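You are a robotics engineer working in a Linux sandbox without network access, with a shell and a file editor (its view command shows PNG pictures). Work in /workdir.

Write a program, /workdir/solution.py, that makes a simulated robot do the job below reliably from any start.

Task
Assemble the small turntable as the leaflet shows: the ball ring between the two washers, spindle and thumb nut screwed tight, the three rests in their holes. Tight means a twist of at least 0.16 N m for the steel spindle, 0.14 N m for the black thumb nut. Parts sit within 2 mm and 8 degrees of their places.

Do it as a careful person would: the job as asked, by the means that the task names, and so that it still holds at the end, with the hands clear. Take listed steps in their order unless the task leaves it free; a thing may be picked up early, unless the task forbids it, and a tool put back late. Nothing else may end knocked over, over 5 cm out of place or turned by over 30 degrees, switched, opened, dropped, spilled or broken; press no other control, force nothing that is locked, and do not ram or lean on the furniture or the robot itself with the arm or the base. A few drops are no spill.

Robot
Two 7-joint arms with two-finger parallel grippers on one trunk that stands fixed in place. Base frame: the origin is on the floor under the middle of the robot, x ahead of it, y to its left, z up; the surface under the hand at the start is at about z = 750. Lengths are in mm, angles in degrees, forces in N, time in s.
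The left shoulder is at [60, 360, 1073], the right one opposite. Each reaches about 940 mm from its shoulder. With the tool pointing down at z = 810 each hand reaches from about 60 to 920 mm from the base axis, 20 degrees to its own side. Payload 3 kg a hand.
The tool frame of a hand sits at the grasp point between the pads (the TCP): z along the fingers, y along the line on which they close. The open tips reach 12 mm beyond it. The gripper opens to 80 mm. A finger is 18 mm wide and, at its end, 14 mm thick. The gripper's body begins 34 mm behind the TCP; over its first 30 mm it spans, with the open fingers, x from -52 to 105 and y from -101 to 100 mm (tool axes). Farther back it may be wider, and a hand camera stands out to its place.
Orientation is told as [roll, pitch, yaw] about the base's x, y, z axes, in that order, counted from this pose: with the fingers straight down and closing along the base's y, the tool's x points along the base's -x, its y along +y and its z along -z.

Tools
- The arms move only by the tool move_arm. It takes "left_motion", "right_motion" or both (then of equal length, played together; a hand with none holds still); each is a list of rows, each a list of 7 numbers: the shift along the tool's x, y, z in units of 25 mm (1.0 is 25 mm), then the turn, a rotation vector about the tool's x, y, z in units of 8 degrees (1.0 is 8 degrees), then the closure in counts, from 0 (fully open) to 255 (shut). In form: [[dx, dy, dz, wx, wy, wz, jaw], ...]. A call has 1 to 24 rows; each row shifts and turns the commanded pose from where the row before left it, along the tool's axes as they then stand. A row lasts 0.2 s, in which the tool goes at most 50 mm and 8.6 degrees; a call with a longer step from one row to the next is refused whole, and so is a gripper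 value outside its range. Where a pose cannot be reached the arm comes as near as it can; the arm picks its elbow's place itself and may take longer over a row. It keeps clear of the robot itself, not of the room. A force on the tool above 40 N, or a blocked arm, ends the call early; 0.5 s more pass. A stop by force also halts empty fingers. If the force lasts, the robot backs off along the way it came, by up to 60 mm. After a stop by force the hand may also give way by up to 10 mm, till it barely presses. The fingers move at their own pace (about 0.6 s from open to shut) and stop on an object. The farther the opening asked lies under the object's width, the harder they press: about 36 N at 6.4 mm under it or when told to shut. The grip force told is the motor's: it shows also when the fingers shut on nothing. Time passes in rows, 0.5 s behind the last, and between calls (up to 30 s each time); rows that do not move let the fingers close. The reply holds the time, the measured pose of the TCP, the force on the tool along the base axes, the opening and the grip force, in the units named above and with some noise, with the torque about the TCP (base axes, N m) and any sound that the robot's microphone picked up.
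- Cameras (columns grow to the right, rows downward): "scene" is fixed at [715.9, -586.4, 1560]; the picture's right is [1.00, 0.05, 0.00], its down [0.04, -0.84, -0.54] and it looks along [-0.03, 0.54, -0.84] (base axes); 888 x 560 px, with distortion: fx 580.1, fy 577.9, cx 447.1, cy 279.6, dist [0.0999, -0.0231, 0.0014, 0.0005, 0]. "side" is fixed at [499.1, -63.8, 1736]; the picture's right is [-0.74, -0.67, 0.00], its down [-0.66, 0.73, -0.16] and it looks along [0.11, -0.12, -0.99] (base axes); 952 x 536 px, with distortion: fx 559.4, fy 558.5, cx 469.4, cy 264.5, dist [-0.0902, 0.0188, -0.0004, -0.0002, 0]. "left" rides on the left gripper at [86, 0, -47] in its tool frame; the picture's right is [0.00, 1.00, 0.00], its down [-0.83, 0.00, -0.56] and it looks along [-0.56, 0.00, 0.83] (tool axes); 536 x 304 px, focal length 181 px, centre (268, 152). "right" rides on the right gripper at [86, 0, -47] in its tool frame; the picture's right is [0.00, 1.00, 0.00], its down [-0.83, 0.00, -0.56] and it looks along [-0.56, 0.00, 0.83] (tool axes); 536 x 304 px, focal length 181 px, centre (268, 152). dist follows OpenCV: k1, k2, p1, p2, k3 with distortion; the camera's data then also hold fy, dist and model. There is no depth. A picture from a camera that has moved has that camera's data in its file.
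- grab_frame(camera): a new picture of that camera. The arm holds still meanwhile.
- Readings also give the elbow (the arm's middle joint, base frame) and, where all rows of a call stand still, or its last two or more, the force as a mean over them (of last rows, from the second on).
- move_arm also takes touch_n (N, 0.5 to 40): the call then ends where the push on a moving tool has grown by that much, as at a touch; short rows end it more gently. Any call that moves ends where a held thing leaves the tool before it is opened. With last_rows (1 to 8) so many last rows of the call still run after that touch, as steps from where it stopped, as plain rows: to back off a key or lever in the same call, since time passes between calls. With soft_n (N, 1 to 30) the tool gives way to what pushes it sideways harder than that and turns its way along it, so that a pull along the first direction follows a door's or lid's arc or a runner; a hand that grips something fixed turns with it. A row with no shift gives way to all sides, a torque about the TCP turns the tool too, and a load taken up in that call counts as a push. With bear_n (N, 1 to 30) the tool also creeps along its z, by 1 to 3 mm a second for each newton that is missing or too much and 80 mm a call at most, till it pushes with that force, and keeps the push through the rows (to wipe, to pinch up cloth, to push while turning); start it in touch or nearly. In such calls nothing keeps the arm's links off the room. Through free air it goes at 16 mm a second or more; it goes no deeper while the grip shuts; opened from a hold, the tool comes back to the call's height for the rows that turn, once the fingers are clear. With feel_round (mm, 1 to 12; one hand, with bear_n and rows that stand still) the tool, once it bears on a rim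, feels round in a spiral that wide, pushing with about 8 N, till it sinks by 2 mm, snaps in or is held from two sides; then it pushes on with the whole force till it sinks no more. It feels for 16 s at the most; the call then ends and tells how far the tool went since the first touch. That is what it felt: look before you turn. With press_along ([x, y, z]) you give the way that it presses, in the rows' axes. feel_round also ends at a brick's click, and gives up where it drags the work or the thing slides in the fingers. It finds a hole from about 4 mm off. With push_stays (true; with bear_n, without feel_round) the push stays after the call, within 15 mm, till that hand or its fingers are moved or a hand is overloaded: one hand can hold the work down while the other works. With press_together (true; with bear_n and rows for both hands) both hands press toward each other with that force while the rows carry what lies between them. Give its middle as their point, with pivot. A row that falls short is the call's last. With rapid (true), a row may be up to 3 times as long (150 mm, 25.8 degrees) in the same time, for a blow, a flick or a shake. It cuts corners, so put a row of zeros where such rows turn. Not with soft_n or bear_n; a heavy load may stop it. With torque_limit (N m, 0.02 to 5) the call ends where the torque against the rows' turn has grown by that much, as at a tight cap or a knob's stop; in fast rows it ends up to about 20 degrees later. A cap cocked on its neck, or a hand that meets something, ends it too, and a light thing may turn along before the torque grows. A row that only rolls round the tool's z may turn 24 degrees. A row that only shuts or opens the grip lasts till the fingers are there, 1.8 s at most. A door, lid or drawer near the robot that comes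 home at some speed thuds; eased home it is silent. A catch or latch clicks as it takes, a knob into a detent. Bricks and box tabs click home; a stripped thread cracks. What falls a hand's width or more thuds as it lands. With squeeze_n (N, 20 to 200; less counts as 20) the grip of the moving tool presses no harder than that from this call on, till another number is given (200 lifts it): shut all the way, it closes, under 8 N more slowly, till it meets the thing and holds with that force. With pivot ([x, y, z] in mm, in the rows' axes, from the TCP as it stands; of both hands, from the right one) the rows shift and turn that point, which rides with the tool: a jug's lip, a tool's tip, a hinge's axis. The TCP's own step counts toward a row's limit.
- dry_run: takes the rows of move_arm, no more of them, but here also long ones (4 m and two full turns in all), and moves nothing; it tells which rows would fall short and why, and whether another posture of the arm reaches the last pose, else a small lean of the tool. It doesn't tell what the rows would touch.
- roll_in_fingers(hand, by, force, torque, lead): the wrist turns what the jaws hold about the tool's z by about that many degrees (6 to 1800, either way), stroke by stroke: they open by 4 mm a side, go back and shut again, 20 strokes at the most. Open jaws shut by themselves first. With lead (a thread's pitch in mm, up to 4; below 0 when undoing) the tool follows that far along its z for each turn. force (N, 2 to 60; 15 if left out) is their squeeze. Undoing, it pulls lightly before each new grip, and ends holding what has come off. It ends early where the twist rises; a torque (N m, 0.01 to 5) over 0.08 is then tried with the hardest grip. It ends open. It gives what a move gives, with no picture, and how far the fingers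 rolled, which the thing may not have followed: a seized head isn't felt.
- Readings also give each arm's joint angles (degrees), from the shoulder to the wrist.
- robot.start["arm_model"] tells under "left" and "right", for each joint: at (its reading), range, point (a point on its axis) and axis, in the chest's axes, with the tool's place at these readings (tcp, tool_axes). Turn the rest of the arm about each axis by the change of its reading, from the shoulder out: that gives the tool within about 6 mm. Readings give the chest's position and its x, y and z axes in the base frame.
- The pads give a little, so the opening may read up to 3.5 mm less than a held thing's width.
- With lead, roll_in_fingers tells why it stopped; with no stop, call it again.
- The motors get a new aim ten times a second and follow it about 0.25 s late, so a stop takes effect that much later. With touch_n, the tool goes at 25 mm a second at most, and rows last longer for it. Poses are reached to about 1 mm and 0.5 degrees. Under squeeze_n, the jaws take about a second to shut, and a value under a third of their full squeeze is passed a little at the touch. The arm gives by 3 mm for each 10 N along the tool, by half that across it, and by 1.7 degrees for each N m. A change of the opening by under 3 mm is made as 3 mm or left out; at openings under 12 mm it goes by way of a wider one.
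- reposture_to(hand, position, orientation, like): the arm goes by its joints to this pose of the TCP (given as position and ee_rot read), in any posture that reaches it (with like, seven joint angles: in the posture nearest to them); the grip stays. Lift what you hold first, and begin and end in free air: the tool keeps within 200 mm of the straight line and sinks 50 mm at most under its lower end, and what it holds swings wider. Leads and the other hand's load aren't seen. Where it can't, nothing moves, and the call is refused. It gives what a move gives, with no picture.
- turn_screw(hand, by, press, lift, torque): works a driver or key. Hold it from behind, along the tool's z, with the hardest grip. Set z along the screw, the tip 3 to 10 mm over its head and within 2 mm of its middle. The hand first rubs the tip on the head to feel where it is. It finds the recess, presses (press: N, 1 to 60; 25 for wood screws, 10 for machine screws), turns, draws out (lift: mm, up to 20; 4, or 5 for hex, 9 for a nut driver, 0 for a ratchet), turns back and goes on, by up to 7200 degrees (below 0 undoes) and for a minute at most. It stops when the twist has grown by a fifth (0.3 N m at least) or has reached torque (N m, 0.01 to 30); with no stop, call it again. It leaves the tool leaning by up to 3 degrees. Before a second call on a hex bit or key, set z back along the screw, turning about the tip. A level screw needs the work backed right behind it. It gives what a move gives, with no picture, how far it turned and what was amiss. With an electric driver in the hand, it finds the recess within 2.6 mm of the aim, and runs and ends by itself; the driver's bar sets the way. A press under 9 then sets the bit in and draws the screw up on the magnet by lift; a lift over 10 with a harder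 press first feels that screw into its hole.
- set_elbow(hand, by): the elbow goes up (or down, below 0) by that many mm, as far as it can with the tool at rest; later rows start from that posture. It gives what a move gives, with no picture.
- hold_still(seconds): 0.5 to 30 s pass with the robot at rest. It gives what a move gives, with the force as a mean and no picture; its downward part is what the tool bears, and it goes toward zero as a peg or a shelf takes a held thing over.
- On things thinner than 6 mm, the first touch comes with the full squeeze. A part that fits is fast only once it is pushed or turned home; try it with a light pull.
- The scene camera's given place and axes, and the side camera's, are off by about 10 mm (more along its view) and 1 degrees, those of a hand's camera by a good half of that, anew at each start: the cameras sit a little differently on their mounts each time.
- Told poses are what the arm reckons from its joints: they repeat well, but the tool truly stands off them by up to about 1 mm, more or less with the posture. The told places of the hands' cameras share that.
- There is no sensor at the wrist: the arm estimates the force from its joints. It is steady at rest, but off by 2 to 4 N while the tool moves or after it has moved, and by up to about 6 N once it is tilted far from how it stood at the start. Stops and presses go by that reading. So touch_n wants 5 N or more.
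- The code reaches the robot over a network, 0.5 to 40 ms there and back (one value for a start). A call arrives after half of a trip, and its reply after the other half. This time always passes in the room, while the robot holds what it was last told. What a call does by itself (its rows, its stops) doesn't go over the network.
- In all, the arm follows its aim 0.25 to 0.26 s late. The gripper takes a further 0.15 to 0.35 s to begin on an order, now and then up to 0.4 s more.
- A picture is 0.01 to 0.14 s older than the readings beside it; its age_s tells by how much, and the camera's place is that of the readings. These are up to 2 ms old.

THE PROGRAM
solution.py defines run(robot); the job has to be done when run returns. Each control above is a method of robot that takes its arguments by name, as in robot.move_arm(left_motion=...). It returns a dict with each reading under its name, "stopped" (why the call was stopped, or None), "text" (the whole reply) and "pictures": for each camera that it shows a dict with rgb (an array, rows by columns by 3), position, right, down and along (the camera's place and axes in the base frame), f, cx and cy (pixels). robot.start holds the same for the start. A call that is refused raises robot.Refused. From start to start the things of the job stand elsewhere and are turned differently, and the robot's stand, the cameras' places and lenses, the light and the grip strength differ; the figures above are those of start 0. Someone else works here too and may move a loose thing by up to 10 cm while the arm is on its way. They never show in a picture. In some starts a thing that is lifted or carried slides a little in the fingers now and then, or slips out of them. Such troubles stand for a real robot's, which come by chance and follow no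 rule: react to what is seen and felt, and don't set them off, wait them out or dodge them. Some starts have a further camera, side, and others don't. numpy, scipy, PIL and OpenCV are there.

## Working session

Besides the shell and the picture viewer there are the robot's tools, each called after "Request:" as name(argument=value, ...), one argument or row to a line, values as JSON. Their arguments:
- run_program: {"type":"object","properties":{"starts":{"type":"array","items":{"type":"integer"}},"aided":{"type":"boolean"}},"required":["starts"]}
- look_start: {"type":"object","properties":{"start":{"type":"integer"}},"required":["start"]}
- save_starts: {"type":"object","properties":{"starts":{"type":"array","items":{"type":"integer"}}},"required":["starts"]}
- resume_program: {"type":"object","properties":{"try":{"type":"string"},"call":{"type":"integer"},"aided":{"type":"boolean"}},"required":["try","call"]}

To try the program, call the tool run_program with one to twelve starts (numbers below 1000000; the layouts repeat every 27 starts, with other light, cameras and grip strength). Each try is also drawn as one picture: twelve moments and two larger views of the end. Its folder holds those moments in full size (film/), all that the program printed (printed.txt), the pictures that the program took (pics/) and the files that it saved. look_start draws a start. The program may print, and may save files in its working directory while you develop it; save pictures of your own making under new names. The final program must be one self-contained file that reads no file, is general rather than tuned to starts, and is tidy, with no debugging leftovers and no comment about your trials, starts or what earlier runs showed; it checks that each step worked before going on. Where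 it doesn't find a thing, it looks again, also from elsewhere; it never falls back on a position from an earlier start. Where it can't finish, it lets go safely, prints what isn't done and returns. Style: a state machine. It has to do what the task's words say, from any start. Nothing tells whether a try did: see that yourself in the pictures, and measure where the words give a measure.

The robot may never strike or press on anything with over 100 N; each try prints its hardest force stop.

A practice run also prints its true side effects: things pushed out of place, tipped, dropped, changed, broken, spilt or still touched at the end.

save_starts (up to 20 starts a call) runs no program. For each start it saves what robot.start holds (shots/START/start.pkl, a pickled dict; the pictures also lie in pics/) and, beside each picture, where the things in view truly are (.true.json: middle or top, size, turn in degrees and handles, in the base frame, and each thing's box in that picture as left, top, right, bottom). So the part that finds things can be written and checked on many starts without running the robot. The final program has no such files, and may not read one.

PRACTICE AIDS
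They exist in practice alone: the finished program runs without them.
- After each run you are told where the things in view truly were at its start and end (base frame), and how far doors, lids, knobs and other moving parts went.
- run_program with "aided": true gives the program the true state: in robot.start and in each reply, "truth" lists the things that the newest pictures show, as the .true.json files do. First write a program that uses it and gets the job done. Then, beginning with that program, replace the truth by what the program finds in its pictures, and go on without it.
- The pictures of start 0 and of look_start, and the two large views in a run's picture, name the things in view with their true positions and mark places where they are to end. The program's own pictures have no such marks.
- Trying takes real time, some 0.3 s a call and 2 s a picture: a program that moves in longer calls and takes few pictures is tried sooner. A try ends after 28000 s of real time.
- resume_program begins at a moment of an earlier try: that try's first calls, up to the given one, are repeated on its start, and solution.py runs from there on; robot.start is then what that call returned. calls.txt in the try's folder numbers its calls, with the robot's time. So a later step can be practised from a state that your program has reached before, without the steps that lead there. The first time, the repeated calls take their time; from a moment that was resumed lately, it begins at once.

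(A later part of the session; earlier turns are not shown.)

View /workdir/view/leaf.png

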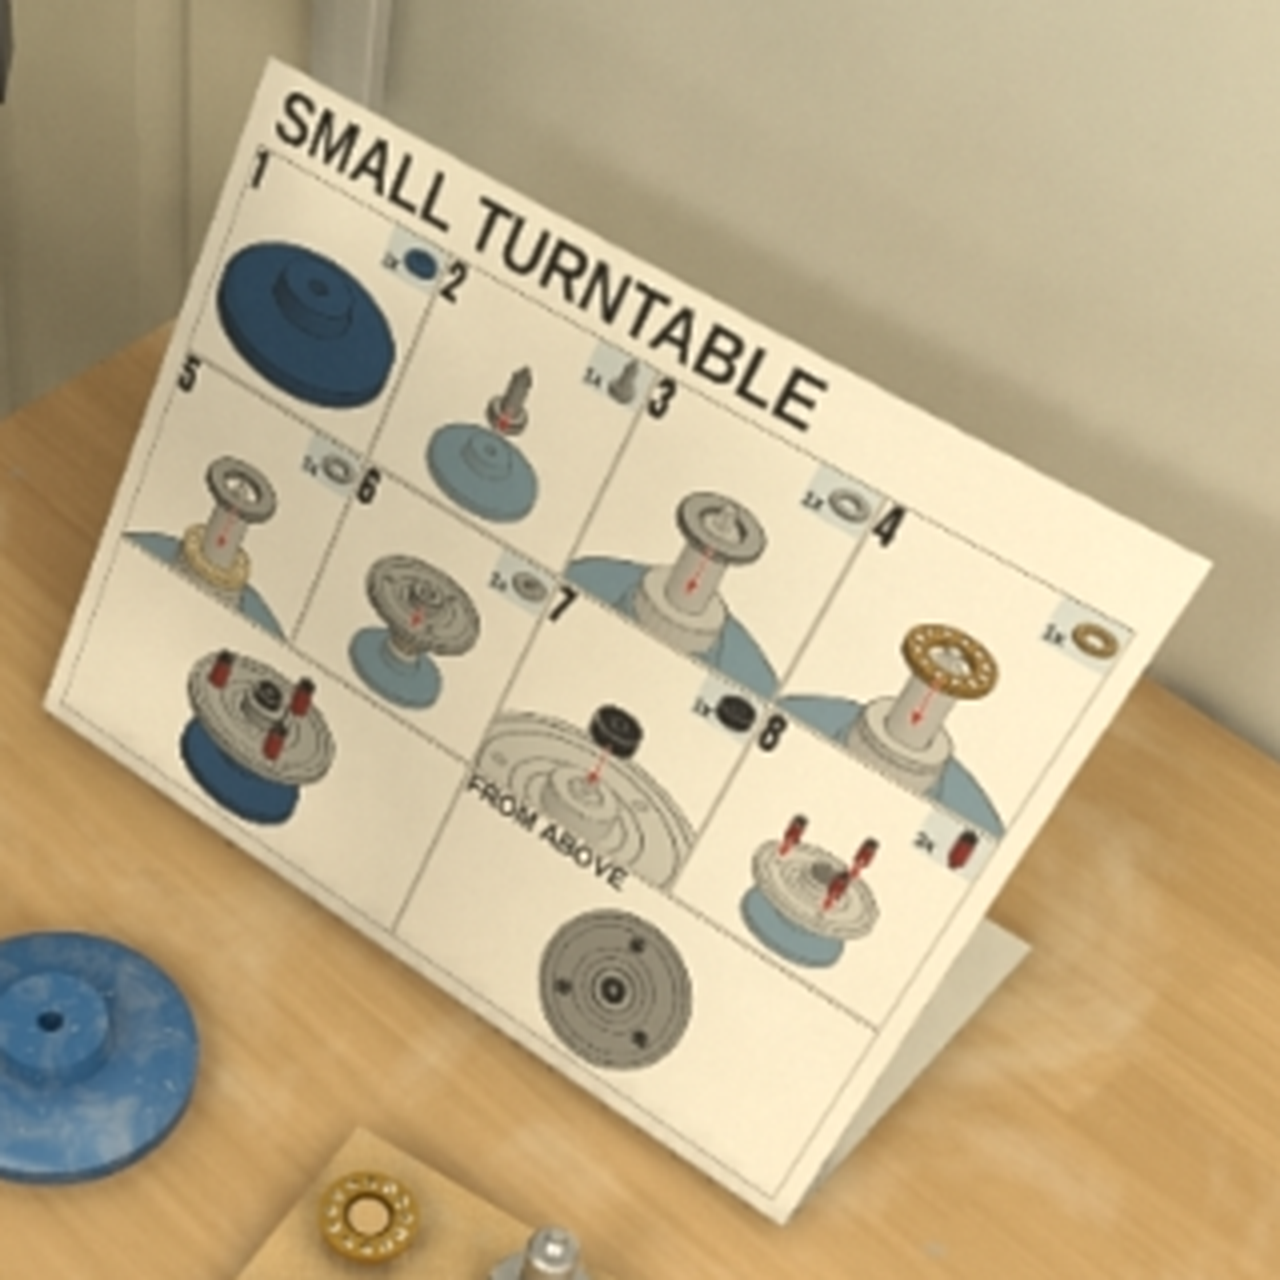

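View /workdir/view/ov0.png

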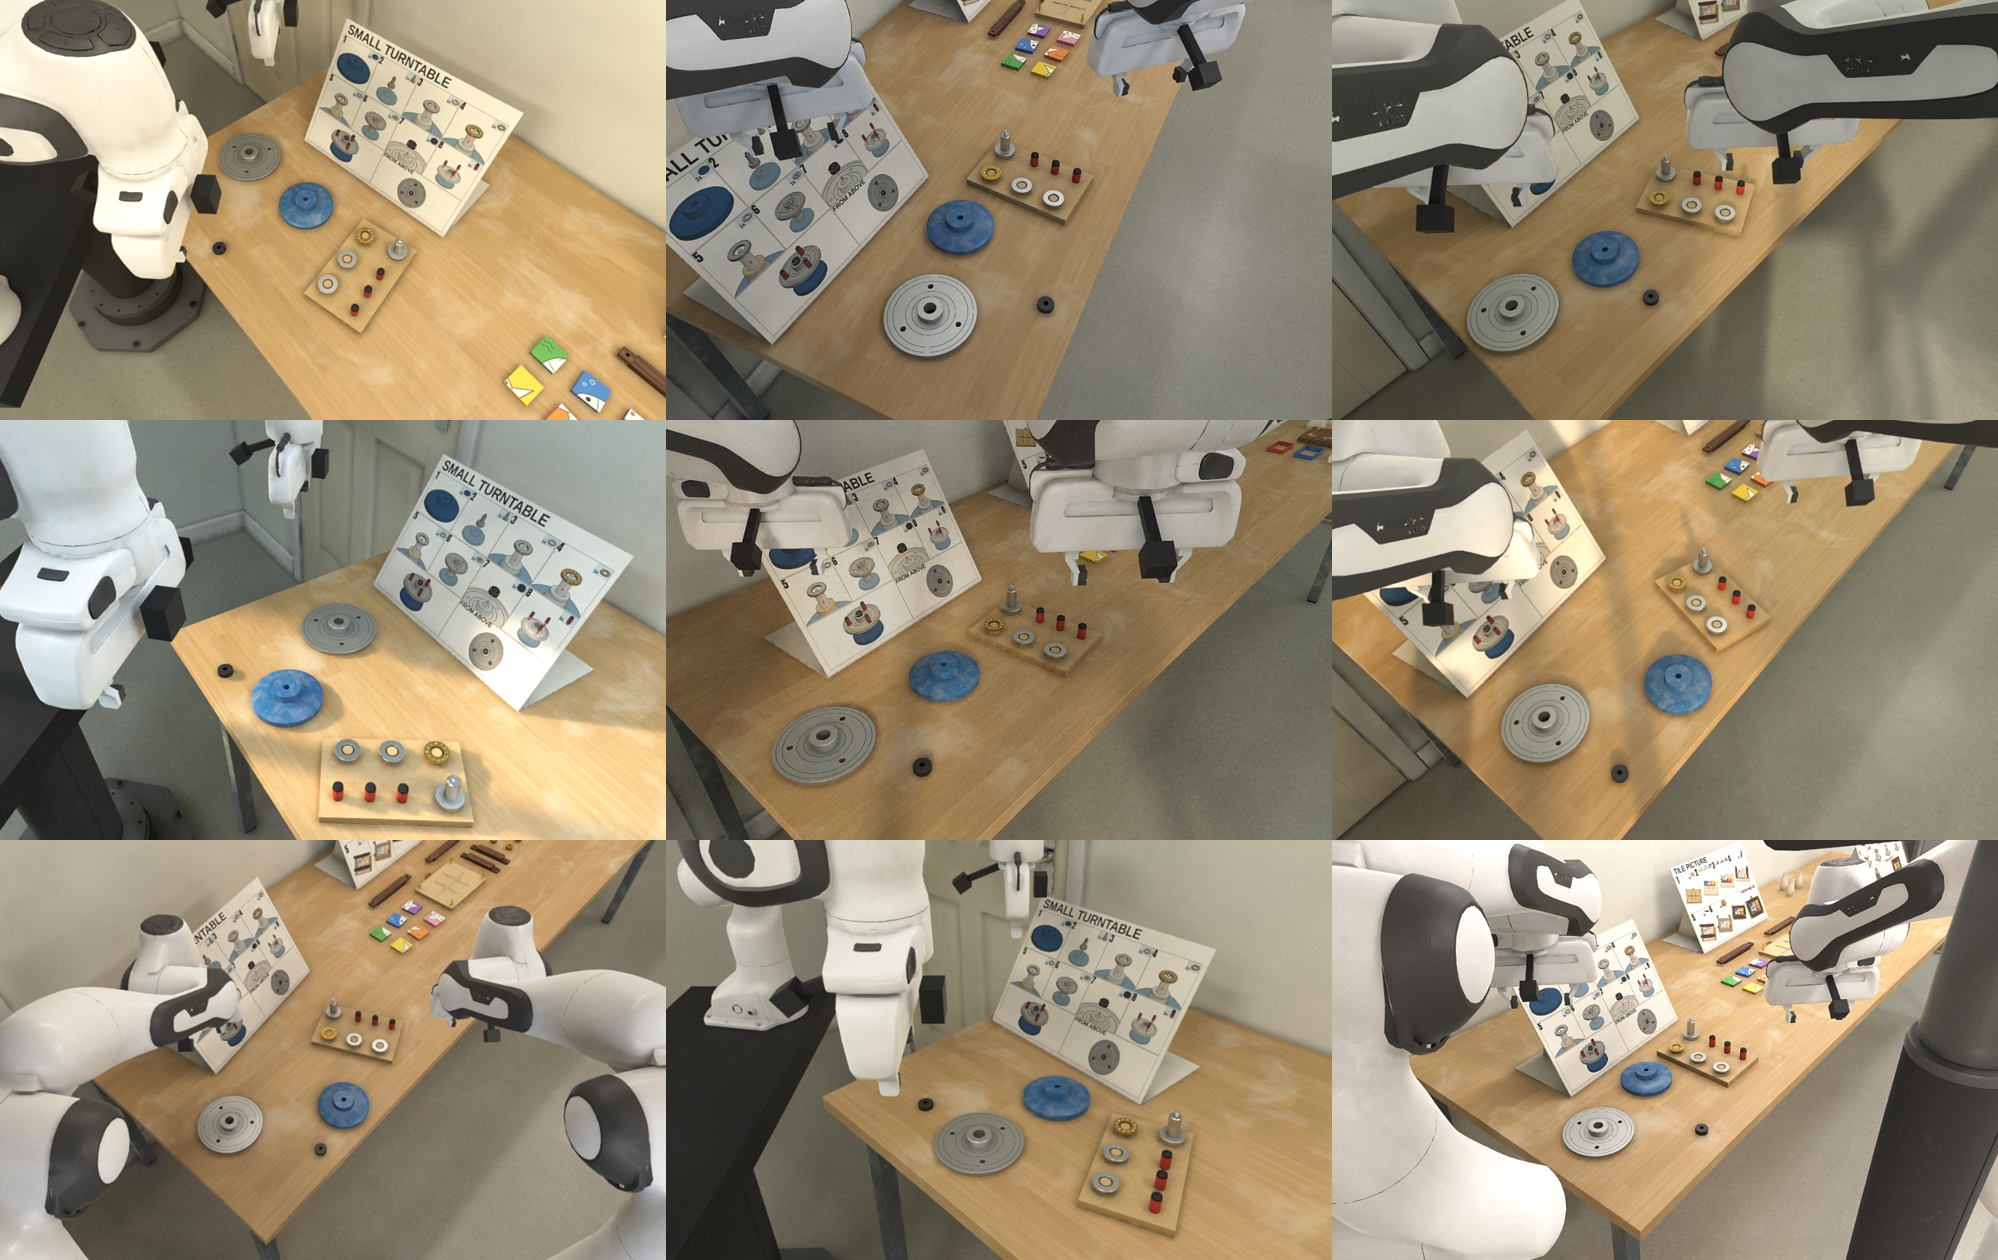

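View /workdir/view/ov1.png

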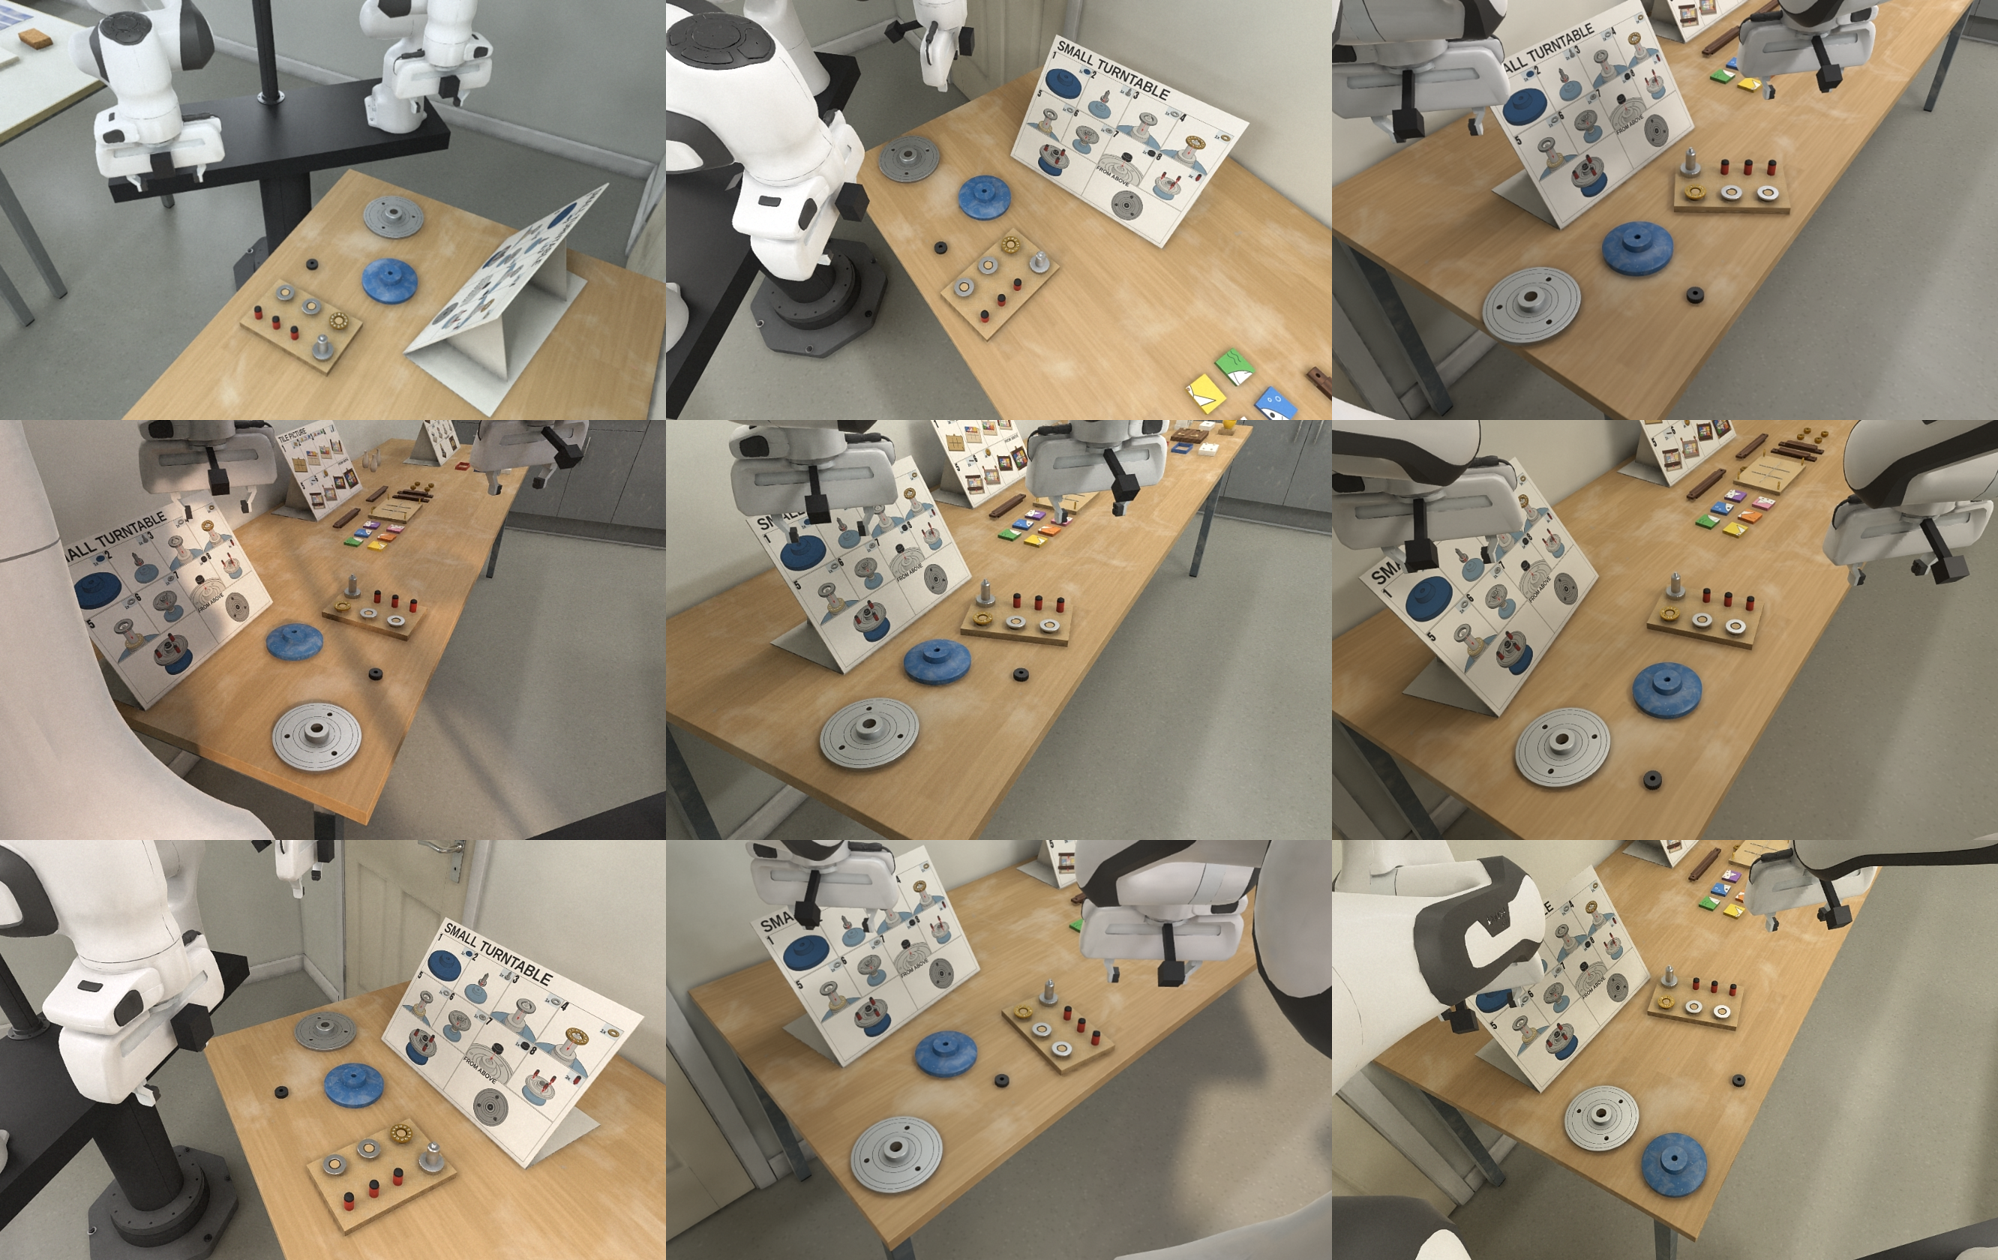

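View /workdir/view/ov2.png

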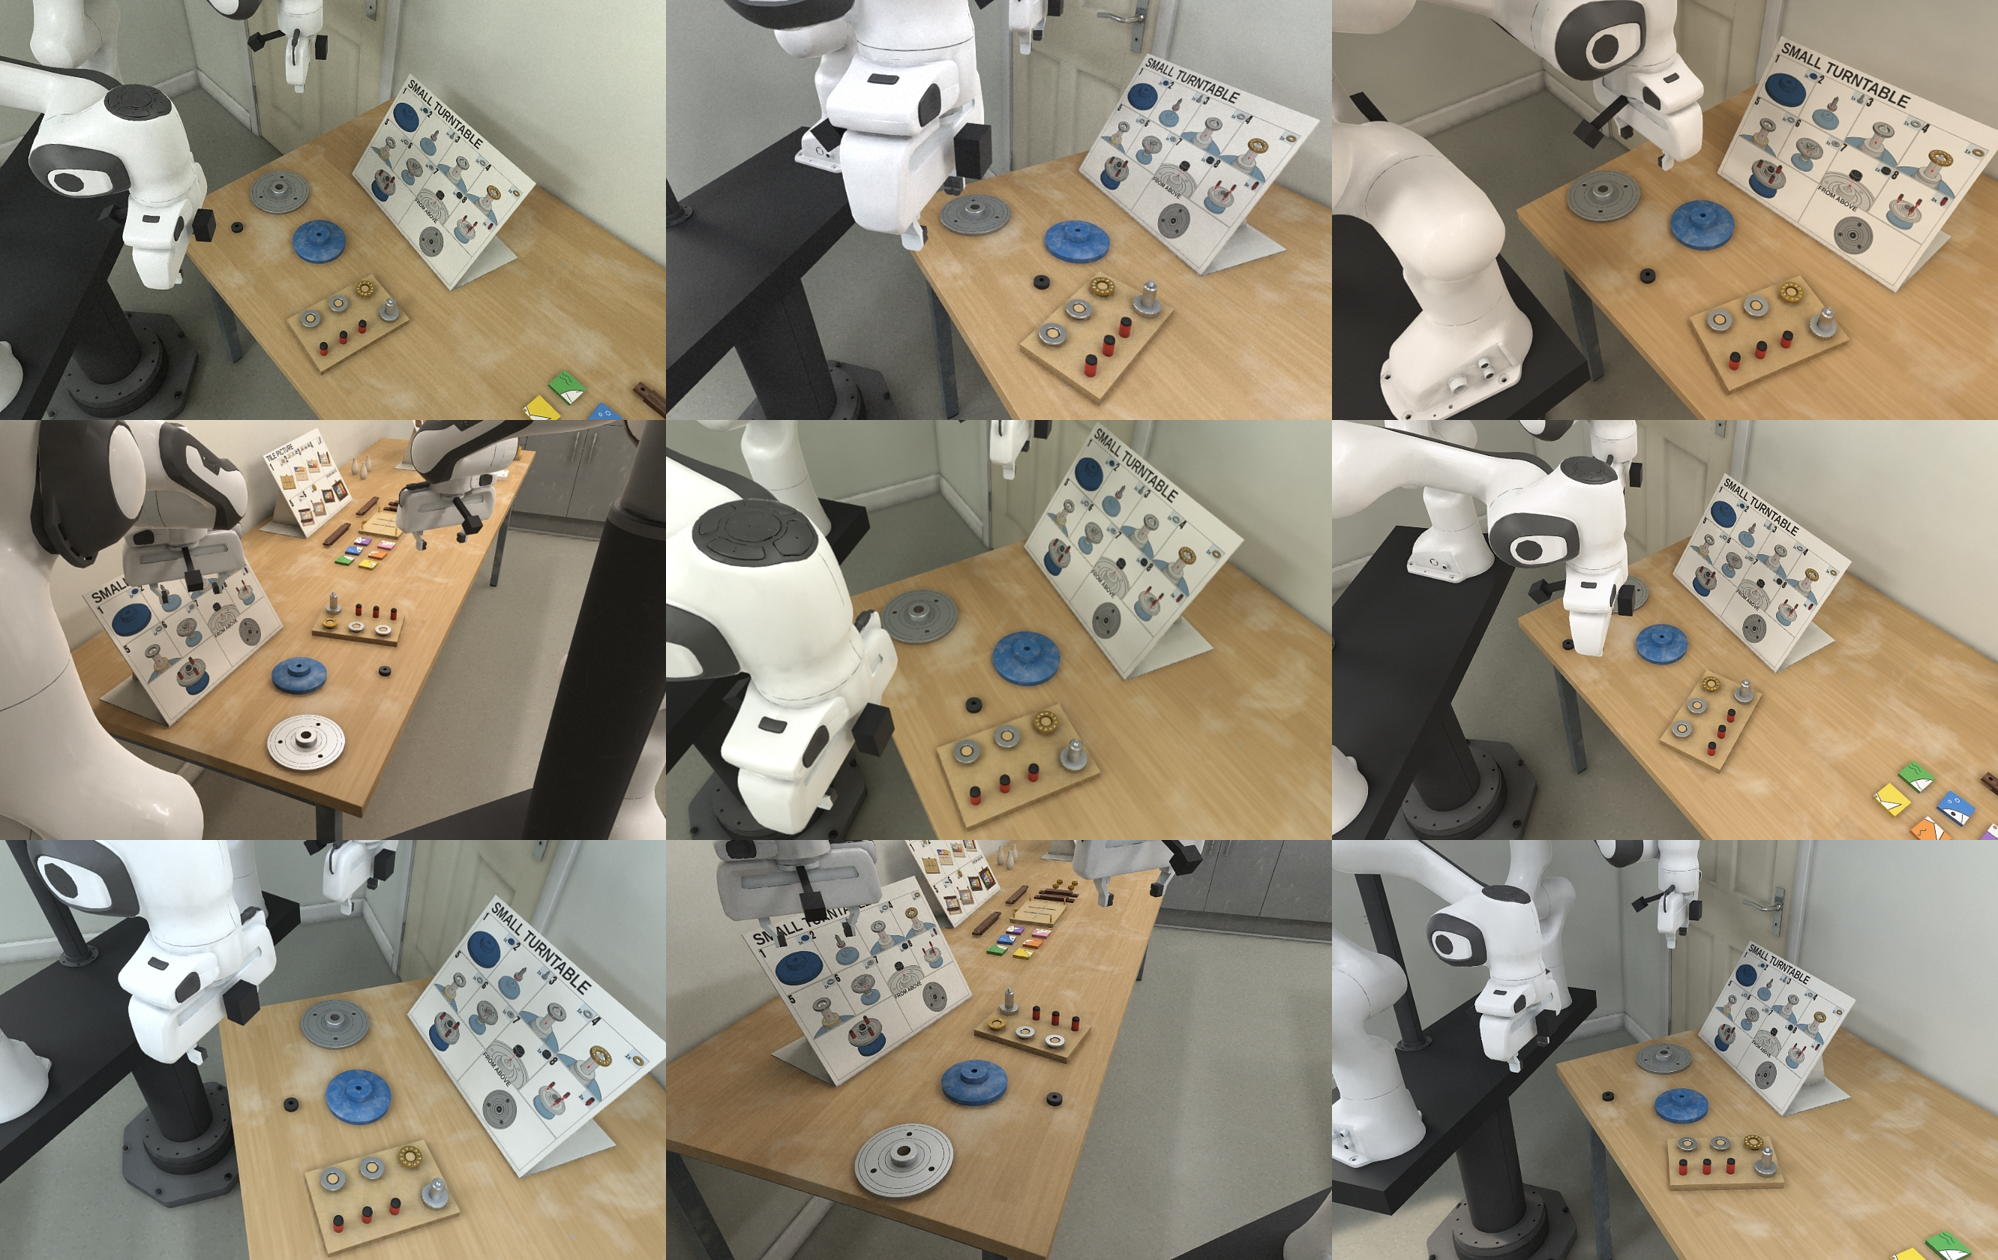

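```bash
cd /workdir; cat > dev/lib0.py <<'E'
import numpy as np, pickle, os, time
from scipy.spatial.transform import Rotation as Rot
R0=np.diag([-1.,1.,-1.])
SH={'left':np.array([60,360,1073.]),'right':np.array([60,-360,1073.])}
def rot_of(e): return Rot.from_euler('xyz',e,degrees=True).as_matrix()@R0
def tool_rot(yaw,lean=0.):
    return Rot.from_euler('xyz',[0,-lean,yaw],degrees=True).as_matrix()@R0
def jaw_of(w): return float(np.clip(255*(1-w/80),0,255))
class Bot:
    def __init__(s,robot):
        s.r=robot; s.last=robot.start; s.jaw={'left':0.,'right':0.}; s.log=[]; s.truth=robot.start.get('truth')
    def pose(s,h): return np.array(s.last[h+'_position'],float),rot_of(s.last[h+'_ee_rot'])
    def call(s,name,**k):
        t=time.time()
        r=getattr(s.r,name)(**k)
        if 'left_position' in r: s.last=r
        if r.get('truth'): s.truth=r['truth']
        s.log.append((name,k,r))
        return r
    def rows(s,h,p,R,step=40,turn=8,jaw=None):
        p0,Ra=s.pose(h); rv=Rot.from_matrix(Ra.T@R).as_rotvec()
        n=max(1,int(np.ceil(max(np.linalg.norm(p-p0)/step,np.degrees(np.linalg.norm(rv))/turn))))
        out=[];Rc=Ra
        for i in range(n):
            out.append([*(Rc.T@(p-p0)/n/25),*(np.degrees(rv)/n/8),s.jaw[h] if jaw is None else jaw])
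            Rc=Rc@Rot.from_rotvec(rv/n).as_matrix()
        return [[float(v) for v in r] for r in out]
    def go(s,h,p,R,step=40,turn=8,**k):
        rows=s.rows(h,np.array(p,float),R,step,turn)
        for i in range(0,len(rows),24):
            r=s.call('move_arm',**{h+'_motion':rows[i:i+24]},**k)
            if r['stopped']: break
        q,Q=s.pose(h)
        print('go',h,np.round(p,1),'err',np.round(q-p,2),np.round(np.degrees(Rot.from_matrix(Q@R.T).as_rotvec()),2),'F',r[h+'_force'],'w',r[h+'_gripper_width'],r['stopped'],list(r.get('pictures',{})),'t',r['clock'])
        return r
    def grip(s,h,w,**k):
        s.jaw[h]=jaw_of(w)
        r=s.call('move_arm',**{h+'_motion':[[0,0,0,0,0,0,s.jaw[h]]]},**k)
        print('grip',h,w,r[h+'_gripper_width'],r[h+'_gripper_force'],r[h+'_position'],r[h+'_force'],r['stopped'])
        return r
    def snap(s,c): return s.call('grab_frame',camera=c)
    def thing(s,n):
        return [np.array(t['centre']) for t in s.truth if n in t['name']]
    def save(s): pickle.dump((s.r.start,s.log),open('log.pkl','wb'))
def azim(h,p): return np.degrees(np.arctan2(p[1]-SH[h][1],p[0]-SH[h][0]))
E
cat > dev/ex1.py <<'E'
def run(robot):
    b=Bot(robot); print(os.getcwd(), os.listdir('.')); print(robot.start['truth']); print([x for x in dir(robot) if x[0]!='_'])
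    T={n:b.thing(n) for n in ['foot','spindle','washer','ring','head','nut','rest']}
    try:
        h='right'
        b.go('left',[450,400,1070],tool_rot(0))
        print(b.last['text'])
        for n,zs in [('foot',[900,830,800]),('spindle',[880,845]),('ring',[850,845]),('washer',[830,795]),('rest',[850,815]),('nut',[830,780]),('head',[880,800])]:
            p=T[n][0].copy(); yaw=azim(h,p)
            b.go(h,[p[0],p[1],900],tool_rot(yaw))
            for z in zs:
                b.go(h,[p[0],p[1],z],tool_rot(yaw)); r=b.snap(h)
            b.go(h,[p[0],p[1],900],tool_rot(yaw))
        print(r.keys()); print(r['text'])
        p,R=b.pose(h)
        for d in [0.3,0.3,0.3,-0.5,-0.5,1,1,0,0]:
            r=b.call('move_arm',right_motion=[[d/25,0,0,0,0,0,0]]); print(d,np.round(R.T@(b.pose(h)[0]-p),2))
        print(robot.dry_run(right_motion=b.rows(h,np.array([904,-212,810.]),tool_rot(10),step=100,turn=50)))
        for w in [60,40,20,10,0]:
            b.grip(h,w); b.snap(h)
    finally: b.save()
E
cat dev/lib0.py dev/ex1.py > solution.py
```

```text
(no output)
```

Request:
run_program(
  starts=[1],
  aided=true,
)

```text
start 1: the program ran to its end; ended at 49 s after 65 calls; force stops 0; side effects: none; picture: runs/003_start1/film.png
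truly, at the start (base frame, mm): iron turntable foot middle [655.0, -88.0, 767.0], turned -42.0 degrees; steel washer middle [649.0, -271.0, 776.0], turned -49.0 degrees; brass ball ring middle [751.0, -181.0, 777.0], turned -49.0 degrees; steel washer middle [700.0, -226.0, 776.0], turned -49.0 degrees; turntable head middle [497.0, 9.0, 761.0], turned 136.0 degrees; red pot rest middle [756.0, -275.0, 777.0], turned -49.0 degrees; red pot rest middle [722.0, -305.0, 777.0], turned -49.0 degrees; red pot rest middle [687.0, -336.0, 777.0], turned -49.0 degrees; steel spindle middle [807.0, -230.0, 791.0], turned 131.0 degrees; black thumb nut middle [451.0, -173.0, 755.0], turned 111.0 degrees; small turntable leaflet middle [738.0, 155.0, 883.0], turned -49.0 degrees; parts holder middle [725.0, -254.0, 763.0], turned -49.0 degrees
truly, at the end (base frame, mm): iron turntable foot middle [655.0, -88.0, 767.0], turned -42.0 degrees; steel washer middle [649.0, -271.0, 776.0], turned -49.0 degrees; brass ball ring middle [751.0, -181.0, 777.0], turned -49.0 degrees; steel washer middle [700.0, -226.0, 776.0], turned -49.0 degrees; turntable head middle [497.0, 9.0, 761.0], turned 136.0 degrees; red pot rest middle [756.0, -275.0, 777.0], turned -49.0 degrees; red pot rest middle [722.0, -305.0, 777.0], turned -49.0 degrees; red pot rest middle [687.0, -336.0, 777.0], turned -49.0 degrees; steel spindle middle [807.0, -230.0, 791.0], turned 131.0 degrees; black thumb nut middle [451.0, -173.0, 755.0], turned 111.0 degrees; small turntable leaflet middle [738.0, 155.0, 883.0], turned -49.0 degrees; parts holder middle [725.0, -254.0, 763.0], turned -49.0 degrees
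 ]
1 [ 2.05 -0.11 -0.11]
0 [ 1.98 -0.04 -0.21]
0 [ 1.98 -0.04 -0.11]
{'stopped': None, 'text': 'right hand would fall short: row 5 (row 5: the arm is stretched; short by 67.0 mm and 4.0 degrees; no clear posture reaches the last pose from here)', 'right hand would fall short': 'row 5 (row 5: the arm is stretched; short by 67.0 mm and 4.0 degrees; no clear posture reaches the last pose from here)', 'truth': [{'name': 'iron turntable foot', 'centre': [655.0, -88.0, 767.0], 'size': [124.0, 124.0, 34.0], 'yaw': -42.0, 'tilt': 0, 'foot_top_z': [750.0, 784.0]}, {'name': 'steel washer', 'centre': [649.0, -271.0, 776.0], 'size': [40.0, 40.0, 4.0], 'yaw': -49.0, 'tilt': 0, 'foot_top_z': [774.0, 778.0]}, {'name': 'brass ball ring', 'centre': [751.0, -181.0, 777.0], 'size': [40.0, 40.0, 6.0], 'yaw': -49.0, 'tilt': 0, 'foot_top_z': [774.0, 780.0]}, {'name': 'steel washer', 'centre': [700.0, -226.0, 776.0], 'size': [40.0, 40.0, 4.0], 'yaw': -49.0, 'tilt': 0, 'foot_top_z': [774.0, 778.0]}, {'name': 'turntable head', 'centre': [497.0, 9.0, 761.0], 'size': [148.0, 150.0, 23.0], 'yaw': 136.0, 'tilt': 0, 'foot_top_z': [750.0, 773.0]}, {'name': 'red pot rest', 'centre': [756.0, -275.0, 777.0], 'size': [16.0, 16.0, 40.0], 'yaw': -49.0, 'tilt': 0, 'foot_top_z': [757.0, 797.0]}, {'name': 'red pot rest', 'centre': [722.0, -305.0, 777.0], 'size': [16.0, 16.0, 40.0], 'yaw': -49.0, 'tilt': 0, 'foot_top_z': [757.0, 797.0]}, {'name': 'red pot rest', 'centre': [687.0, -336.0, 777.0], 'size': [16.0, 16.0, 40.0], 'yaw': -49.0, 'tilt': 0, 'foot_top_z': [757.0, 797.0]}, {'name': 'steel spindle', 'centre': [807.0, -230.0, 791.0], 'size': [42.0, 42.0, 68.0], 'yaw': 131.0, 'tilt': 0, 'foot_top_z': [757.0, 825.0]}, {'name': 'black thumb nut', 'centre': [451.0, -173.0, 755.0], 'size': [28.0, 28.0, 11.0], 'yaw':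 111.0, 'tilt': 0, 'foot_top_z': [750.0, 761.0]}, {'name': 'small turntable leaflet', 'centre': [738.0, 155.0, 883.0], 'size': [420.0, 193.0, 265.0], 'yaw': -49.0, 'tilt': 0, 'foot_top_z': [750.0, 1015.0]}, {'name': 'parts holder', 'centre': [725.0, -254.0, 763.0], 'size': [136.0, 216.0, 27.0], 'yaw': -49.0, 'tilt': 0, 'foot_top_z': [750.0, 777.0]}], 'pictures': {}}
grip right 60 59.9 0.0 [495.2, 6.9, 899.4] [0.1, 0.2, -0.3] None
grip right 40 40.0 0.0 [495.2, 6.9, 899.4] [-0.2, 0.2, -0.3] None
grip right 20 20.0 0.2 [495.2, 6.9, 899.4] [-0.2, 0.0, -0.5] None
grip right 10 10.0 0.1 [495.2, 6.9, 899.4] [0.0, 0.2, -0.3] None
grip right 0 0.0 15.6 [495.2, 6.9, 899.4] [-0.1, 0.2, -0.2] None
```

```bash
cd /workdir; ls runs/003_start1 runs/003_start1/pics | head -30; cut -c1-260 runs/003_start1/printed.txt | head -90; head -5 runs/003_start1/calls.txt | cut -c1-300
```

```text
runs/003_start1:
calls.txt
film
film.png
log.pkl
pics
printed.txt
solution.py

runs/003_start1/pics:
000_left.json
000_left.png
000_right.json
000_right.png
000_scene.json
000_scene.png
000_side.json
000_side.png
005_right.json
005_right.png
007_right.json
007_right.png
009_right.json
009_right.png
014_right.json
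014_right.png
016_right.json
016_right.png
020_right.json
020_right.png
/workdir/runs/003_start1 ['.link', 'solution.py', 'printed.txt', 'pics']
[{'name': 'iron turntable foot', 'centre': [655.0, -88.0, 767.0], 'size': [124.0, 124.0, 34.0], 'yaw': -42.0, 'tilt': 0, 'foot_top_z': [750.0, 784.0]}, {'name': 'steel washer', 'centre': [649.0, -271.0, 776.0], 'size': [40.0, 40.0, 4.0], 'yaw': -49.0, 'tilt': 
['Refused', 'start']
go left [ 450  400 1070] err [-0.8  0.5  0. ] [-0.2 -0.2 -0.1] F [0.7, -0.7, -0.2] w 79.9 None [] t 2.2
clock: 2.2
left_position: [449.2, 400.5, 1070.0]
left_ee_rot: [-0.2, -0.2, -0.1]
left_force: [0.7, -0.7, -0.2]
left_moment: [0.09, -0.02, -0.05]
left_gripper_width: 79.9
left_gripper_force: 0.1
left_joint angles: [4.7, -27.9, -10.0, 146.6, -5.1, 60.9, -1.9]
left_elbow: [-15.0, 380.0, 1390.1]
right_position: [567.1, -354.9, 1077.8]
right_ee_rot: [0.0, 0.1, 0.0]
right_force: [1.1, 0.8, 0.4]
right_moment: [0.13, -0.06, -0.1]
right_gripper_width: 79.9
right_gripper_force: 0.1
right_joint angles: [0.0, -7.1, 0.6, 125.8, 0.1, 61.4, 0.6]
right_elbow: [103.0, -359.0, 1396.9]
left joints allow a turn about the tool's z of: [250.0, -180.0]
chest position: [0.2, 0.0, 1072.9]
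chest axes: [[1.0, 0.0001, -0.0002], [-0.0001, 1.0, 0.0001], [0.0002, -0.0001, 1.0]]
go right [655. -88. 900.] err [-0.4  0.7  0.4] [-0.12  0.27 -0.17] F [-1.5, 1.9, 0.1] w 79.9 None [] t 4.5
go right [655. -88. 900.] err [ 0.1 -0.9  0.4] [ 0.08 -0.18  0.13] F [-0.9, 0.9, 0.6] w 79.9 None [] t 5.2
go right [655. -88. 830.] err [0.3 0.2 0.9] [ 0.08 -0.18  0.13] F [0.3, 0.5, -0.5] w 79.9 None [] t 6.2
go right [655. -88. 800.] err [ 0.   0.3 -1.9] [ 0.01  0.22 -0.37] F [0.0, 1.4, -0.6] w 79.9 None [] t 7.1
go right [655. -88. 900.] err [-0.8 -0.1  1.1] [ 0.13 -0.05  0.13] F [1.0, 1.5, -0.4] w 79.9 None [] t 8.2
go right [ 807. -230.  900.] err [0.6 0.8 0.7] [0.   0.   0.03] F [-0.2, 1.9, -0.3] w 79.9 None [] t 10.0
go right [ 807. -230.  880.] err [ 0.5 -0.9  0.7] [-0.16 -0.23  0.13] F [0.2, 1.9, 0.0] w 79.9 None [] t 10.7
go right [ 807. -230.  845.] err [-0.2  0.2 -0.7] [0.06 0.21 0.03] F [1.3, -0.6, 0.3] w 79.9 None [] t 11.6
go right [ 807. -230.  900.] err [-0.3  0.1 -1.1] [0.06 0.21 0.03] F [1.9, 0.5, -1.6] w 79.9 None [] t 12.6
go right [ 751. -181.  900.] err [-0.3  0.7  0.9] [ 0.   -0.41 -0.02] F [-0.1, 1.8, 0.1] w 79.9 None [] t 13.7
go right [ 751. -181.  850.] err [ 0.4 -0.8 -0.7] [ 0.03 -0.1  -0.02] F [2.1, -0.4, 2.0] w 79.9 None [] t 14.6
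go right [ 751. -181.  845.] err [-0.3  0.  -0.2] [ 0.03 -0.1  -0.02] F [-0.2, 0.7, -1.5] w 79.9 None [] t 15.3
go right [ 751. -181.  900.] err [ 0.7  0.6 -0.1] [-0.29  0.34 -0.12] F [0.9, 2.3, 0.4] w 79.9 None [] t 16.3
go right [ 649. -271.  900.] err [-0.3  0.  -0.3] [ 0.13 -0.18  0.31] F [0.5, -0.7, -0.5] w 79.9 None [] t 18.4
go right [ 649. -271.  830.] err [ 0.3 -0.4  0.2] [ 0.18  0.13 -0.29] F [1.3, 0.4, 0.0] w 79.9 None [] t 20.1
go right [ 649. -271.  795.] err [-0.1 -0.1  0.2] [-0.33  0.15  0.21] F [0.0, 0.1, 0.0] w 79.9 None [] t 21.0
go right [ 649. -271.  900.] err [-0.8  0.   0.6] [ 0.13 -0.18 -0.29] F [-0.2, -0.3, -1.3] w 79.9 None [] t 22.1
go right [ 756. -275.  900.] err [-0.2 -0.3 -0.9] [0.15 0.42 0.14] F [-0.2, 1.8, 0.7] w 79.9 None [] t 23.2
go right [ 756. -275.  850.] err [1.1 0.5 0.1] [ 0.01 -0.1   0.24] F [0.4, 0.6, 0.1] w 79.9 None [] t 24.3
go right [ 756. -275.  815.] err [-0.1 -0.5  0. ] [ 0.02 -0.2  -0.36] F [0.7, 0.2, -1.7] w 79.9 None [] t 25.2
go right [ 756. -275.  900.] err [-0.5  0.5  0.4] [-0.3  -0.04  0.24] F [-0.1, 2.1, 0.3] w 79.9 None [] t 26.5
go right [ 451. -173.  900.] err [ 0.9  0.8 -0.9] [ 0.22 -0.23  0.04] F [0.6, -0.7, 0.4] w 79.9 None [] t 28.8
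go right [ 451. -173.  830.] err [-1.1  0.3  0.8] [0.05 0.13 0.04] F [-0.2, 0.6, 1.3] w 79.9 None [] t 29.7
go right [ 451. -173.  780.] err [ 0.5 -1.  -0.2] [ 0.05  0.13 -0.06] F [1.4, 2.0, -0.4] w 79.9 None [] t 30.7
go right [ 451. -173.  900.] err [-0.4  0.5 -0.3] [-0.22  0.    0.04] F [0.5, 2.0, 0.1] w 79.9 None [] t 32.0
go right [497.   9. 900.] err [0.5 0.5 0.3] [-0.06  0.08 -0.38] F [0.9, -1.5, -2.0] w 79.9 None [] t 33.6
go right [497.   9. 880.] err [ 1.  -0.6 -0.3] [0.   0.   0.12] F [1.1, 0.1, 0.3] w 79.9 None [] t 34.3
go right [497.   9. 800.] err [-0.5  0.9  0.6] [-0.06  0.08  0.22] F [1.3, 0.7, -0.4] w 79.9 None [] t 35.2
go right [497.   9. 900.] err [-0.3 -0.8 -0.7] [ 0.19 -0.23 -0.28] F [1.4, 0.2, -0.9] w 79.9 None [] t 36.4
dict_keys(['stopped', 'text', 'taken', 'truth', 'pictures'])
taken
0.3 [-0.06  0.08 -0.1 ]
0.3 [-0.06  0.08  0.  ]
0.3 [ 0.95 -0.51 -0.1 ]
-0.5 [ 0.81 -0.5  -0.2 ]
-0.5 [0. 0. 0.]
1 [ 0.53 -0.47 -0.1 ]
1 [ 2.05 -0.11 -0.11]
0 [ 1.98 -0.04 -0.21]
0 [ 1.98 -0.04 -0.11]
{'stopped': None, 'text': 'right hand would fall short: row 5 (row 5: the arm is stretched; short by 67.0 mm and 4.0 degrees; no clear posture reaches the last pose from here)', 'right hand would fall short': 'row 5 (row 5: the arm is stretched; short by 67.0 
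grip right 60 59.9 0.0 [495.2, 6.9, 899.4] [0.1, 0.2, -0.3] None
grip right 40 40.0 0.0 [495.2, 6.9, 899.4] [-0.2, 0.2, -0.3] None
grip right 20 20.0 0.2 [495.2, 6.9, 899.4] [-0.2, 0.0, -0.5] None
grip right 10 10.0 0.1 [495.2, 6.9, 899.4] [0.0, 0.2, -0.3] None
grip right 0 0.0 15.6 [495.2, 6.9, 899.4] [-0.1, 0.2, -0.2] None
1 2.2 s move_arm
2 4.5 s move_arm
3 5.2 s move_arm
4 5.2 s grab_frame
5 6.2 s move_arm
```

```bash
cd /workdir; cat > dev/sheet.py <<'E'
import sys,glob,numpy as np
from PIL import Image,ImageDraw
# usage: sheet.py out cols scale x0,y0,x1,y1 files...
out,cols,sc,box=sys.argv[1],int(sys.argv[2]),float(sys.argv[3]),[int(v) for v in sys.argv[4].split(',')]
fs=sys.argv[5:]
w,h=int((box[2]-box[0])*sc),int((box[3]-box[1])*sc)
W=Image.new('RGB',(w*cols,h*((len(fs)+cols-1)//cols)))
for i,f in enumerate(fs):
    im=Image.open(f).convert('RGB').crop(box).resize((w,h),Image.BICUBIC); ImageDraw.Draw(im).text((3,3),f.split('/')[-1],fill=(255,0,255))
    W.paste(im,((i%cols)*w,(i//cols)*h))
W.save(out)
E
ls runs/003_start1/pics/*png | tr '\n' ' ' | sed 's/runs.003_start1.pics.//g'; python3 dev/sheet.py view/a.png 4 1.5 118,60,418,304 $(ls runs/003_start1/pics/*right.png | sed -n 2,17p)
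```

```text
000_left.png 000_right.png 000_scene.png 000_side.png 005_right.png 007_right.png 009_right.png 014_right.png 016_right.png 020_right.png 022_right.png 027_right.png 029_right.png 034_right.png 036_right.png 041_right.png 043_right.png 048_right.png 050_right.png 064_right.png 067_right.png 069_right.png 071_right.png 073_right.png 
```

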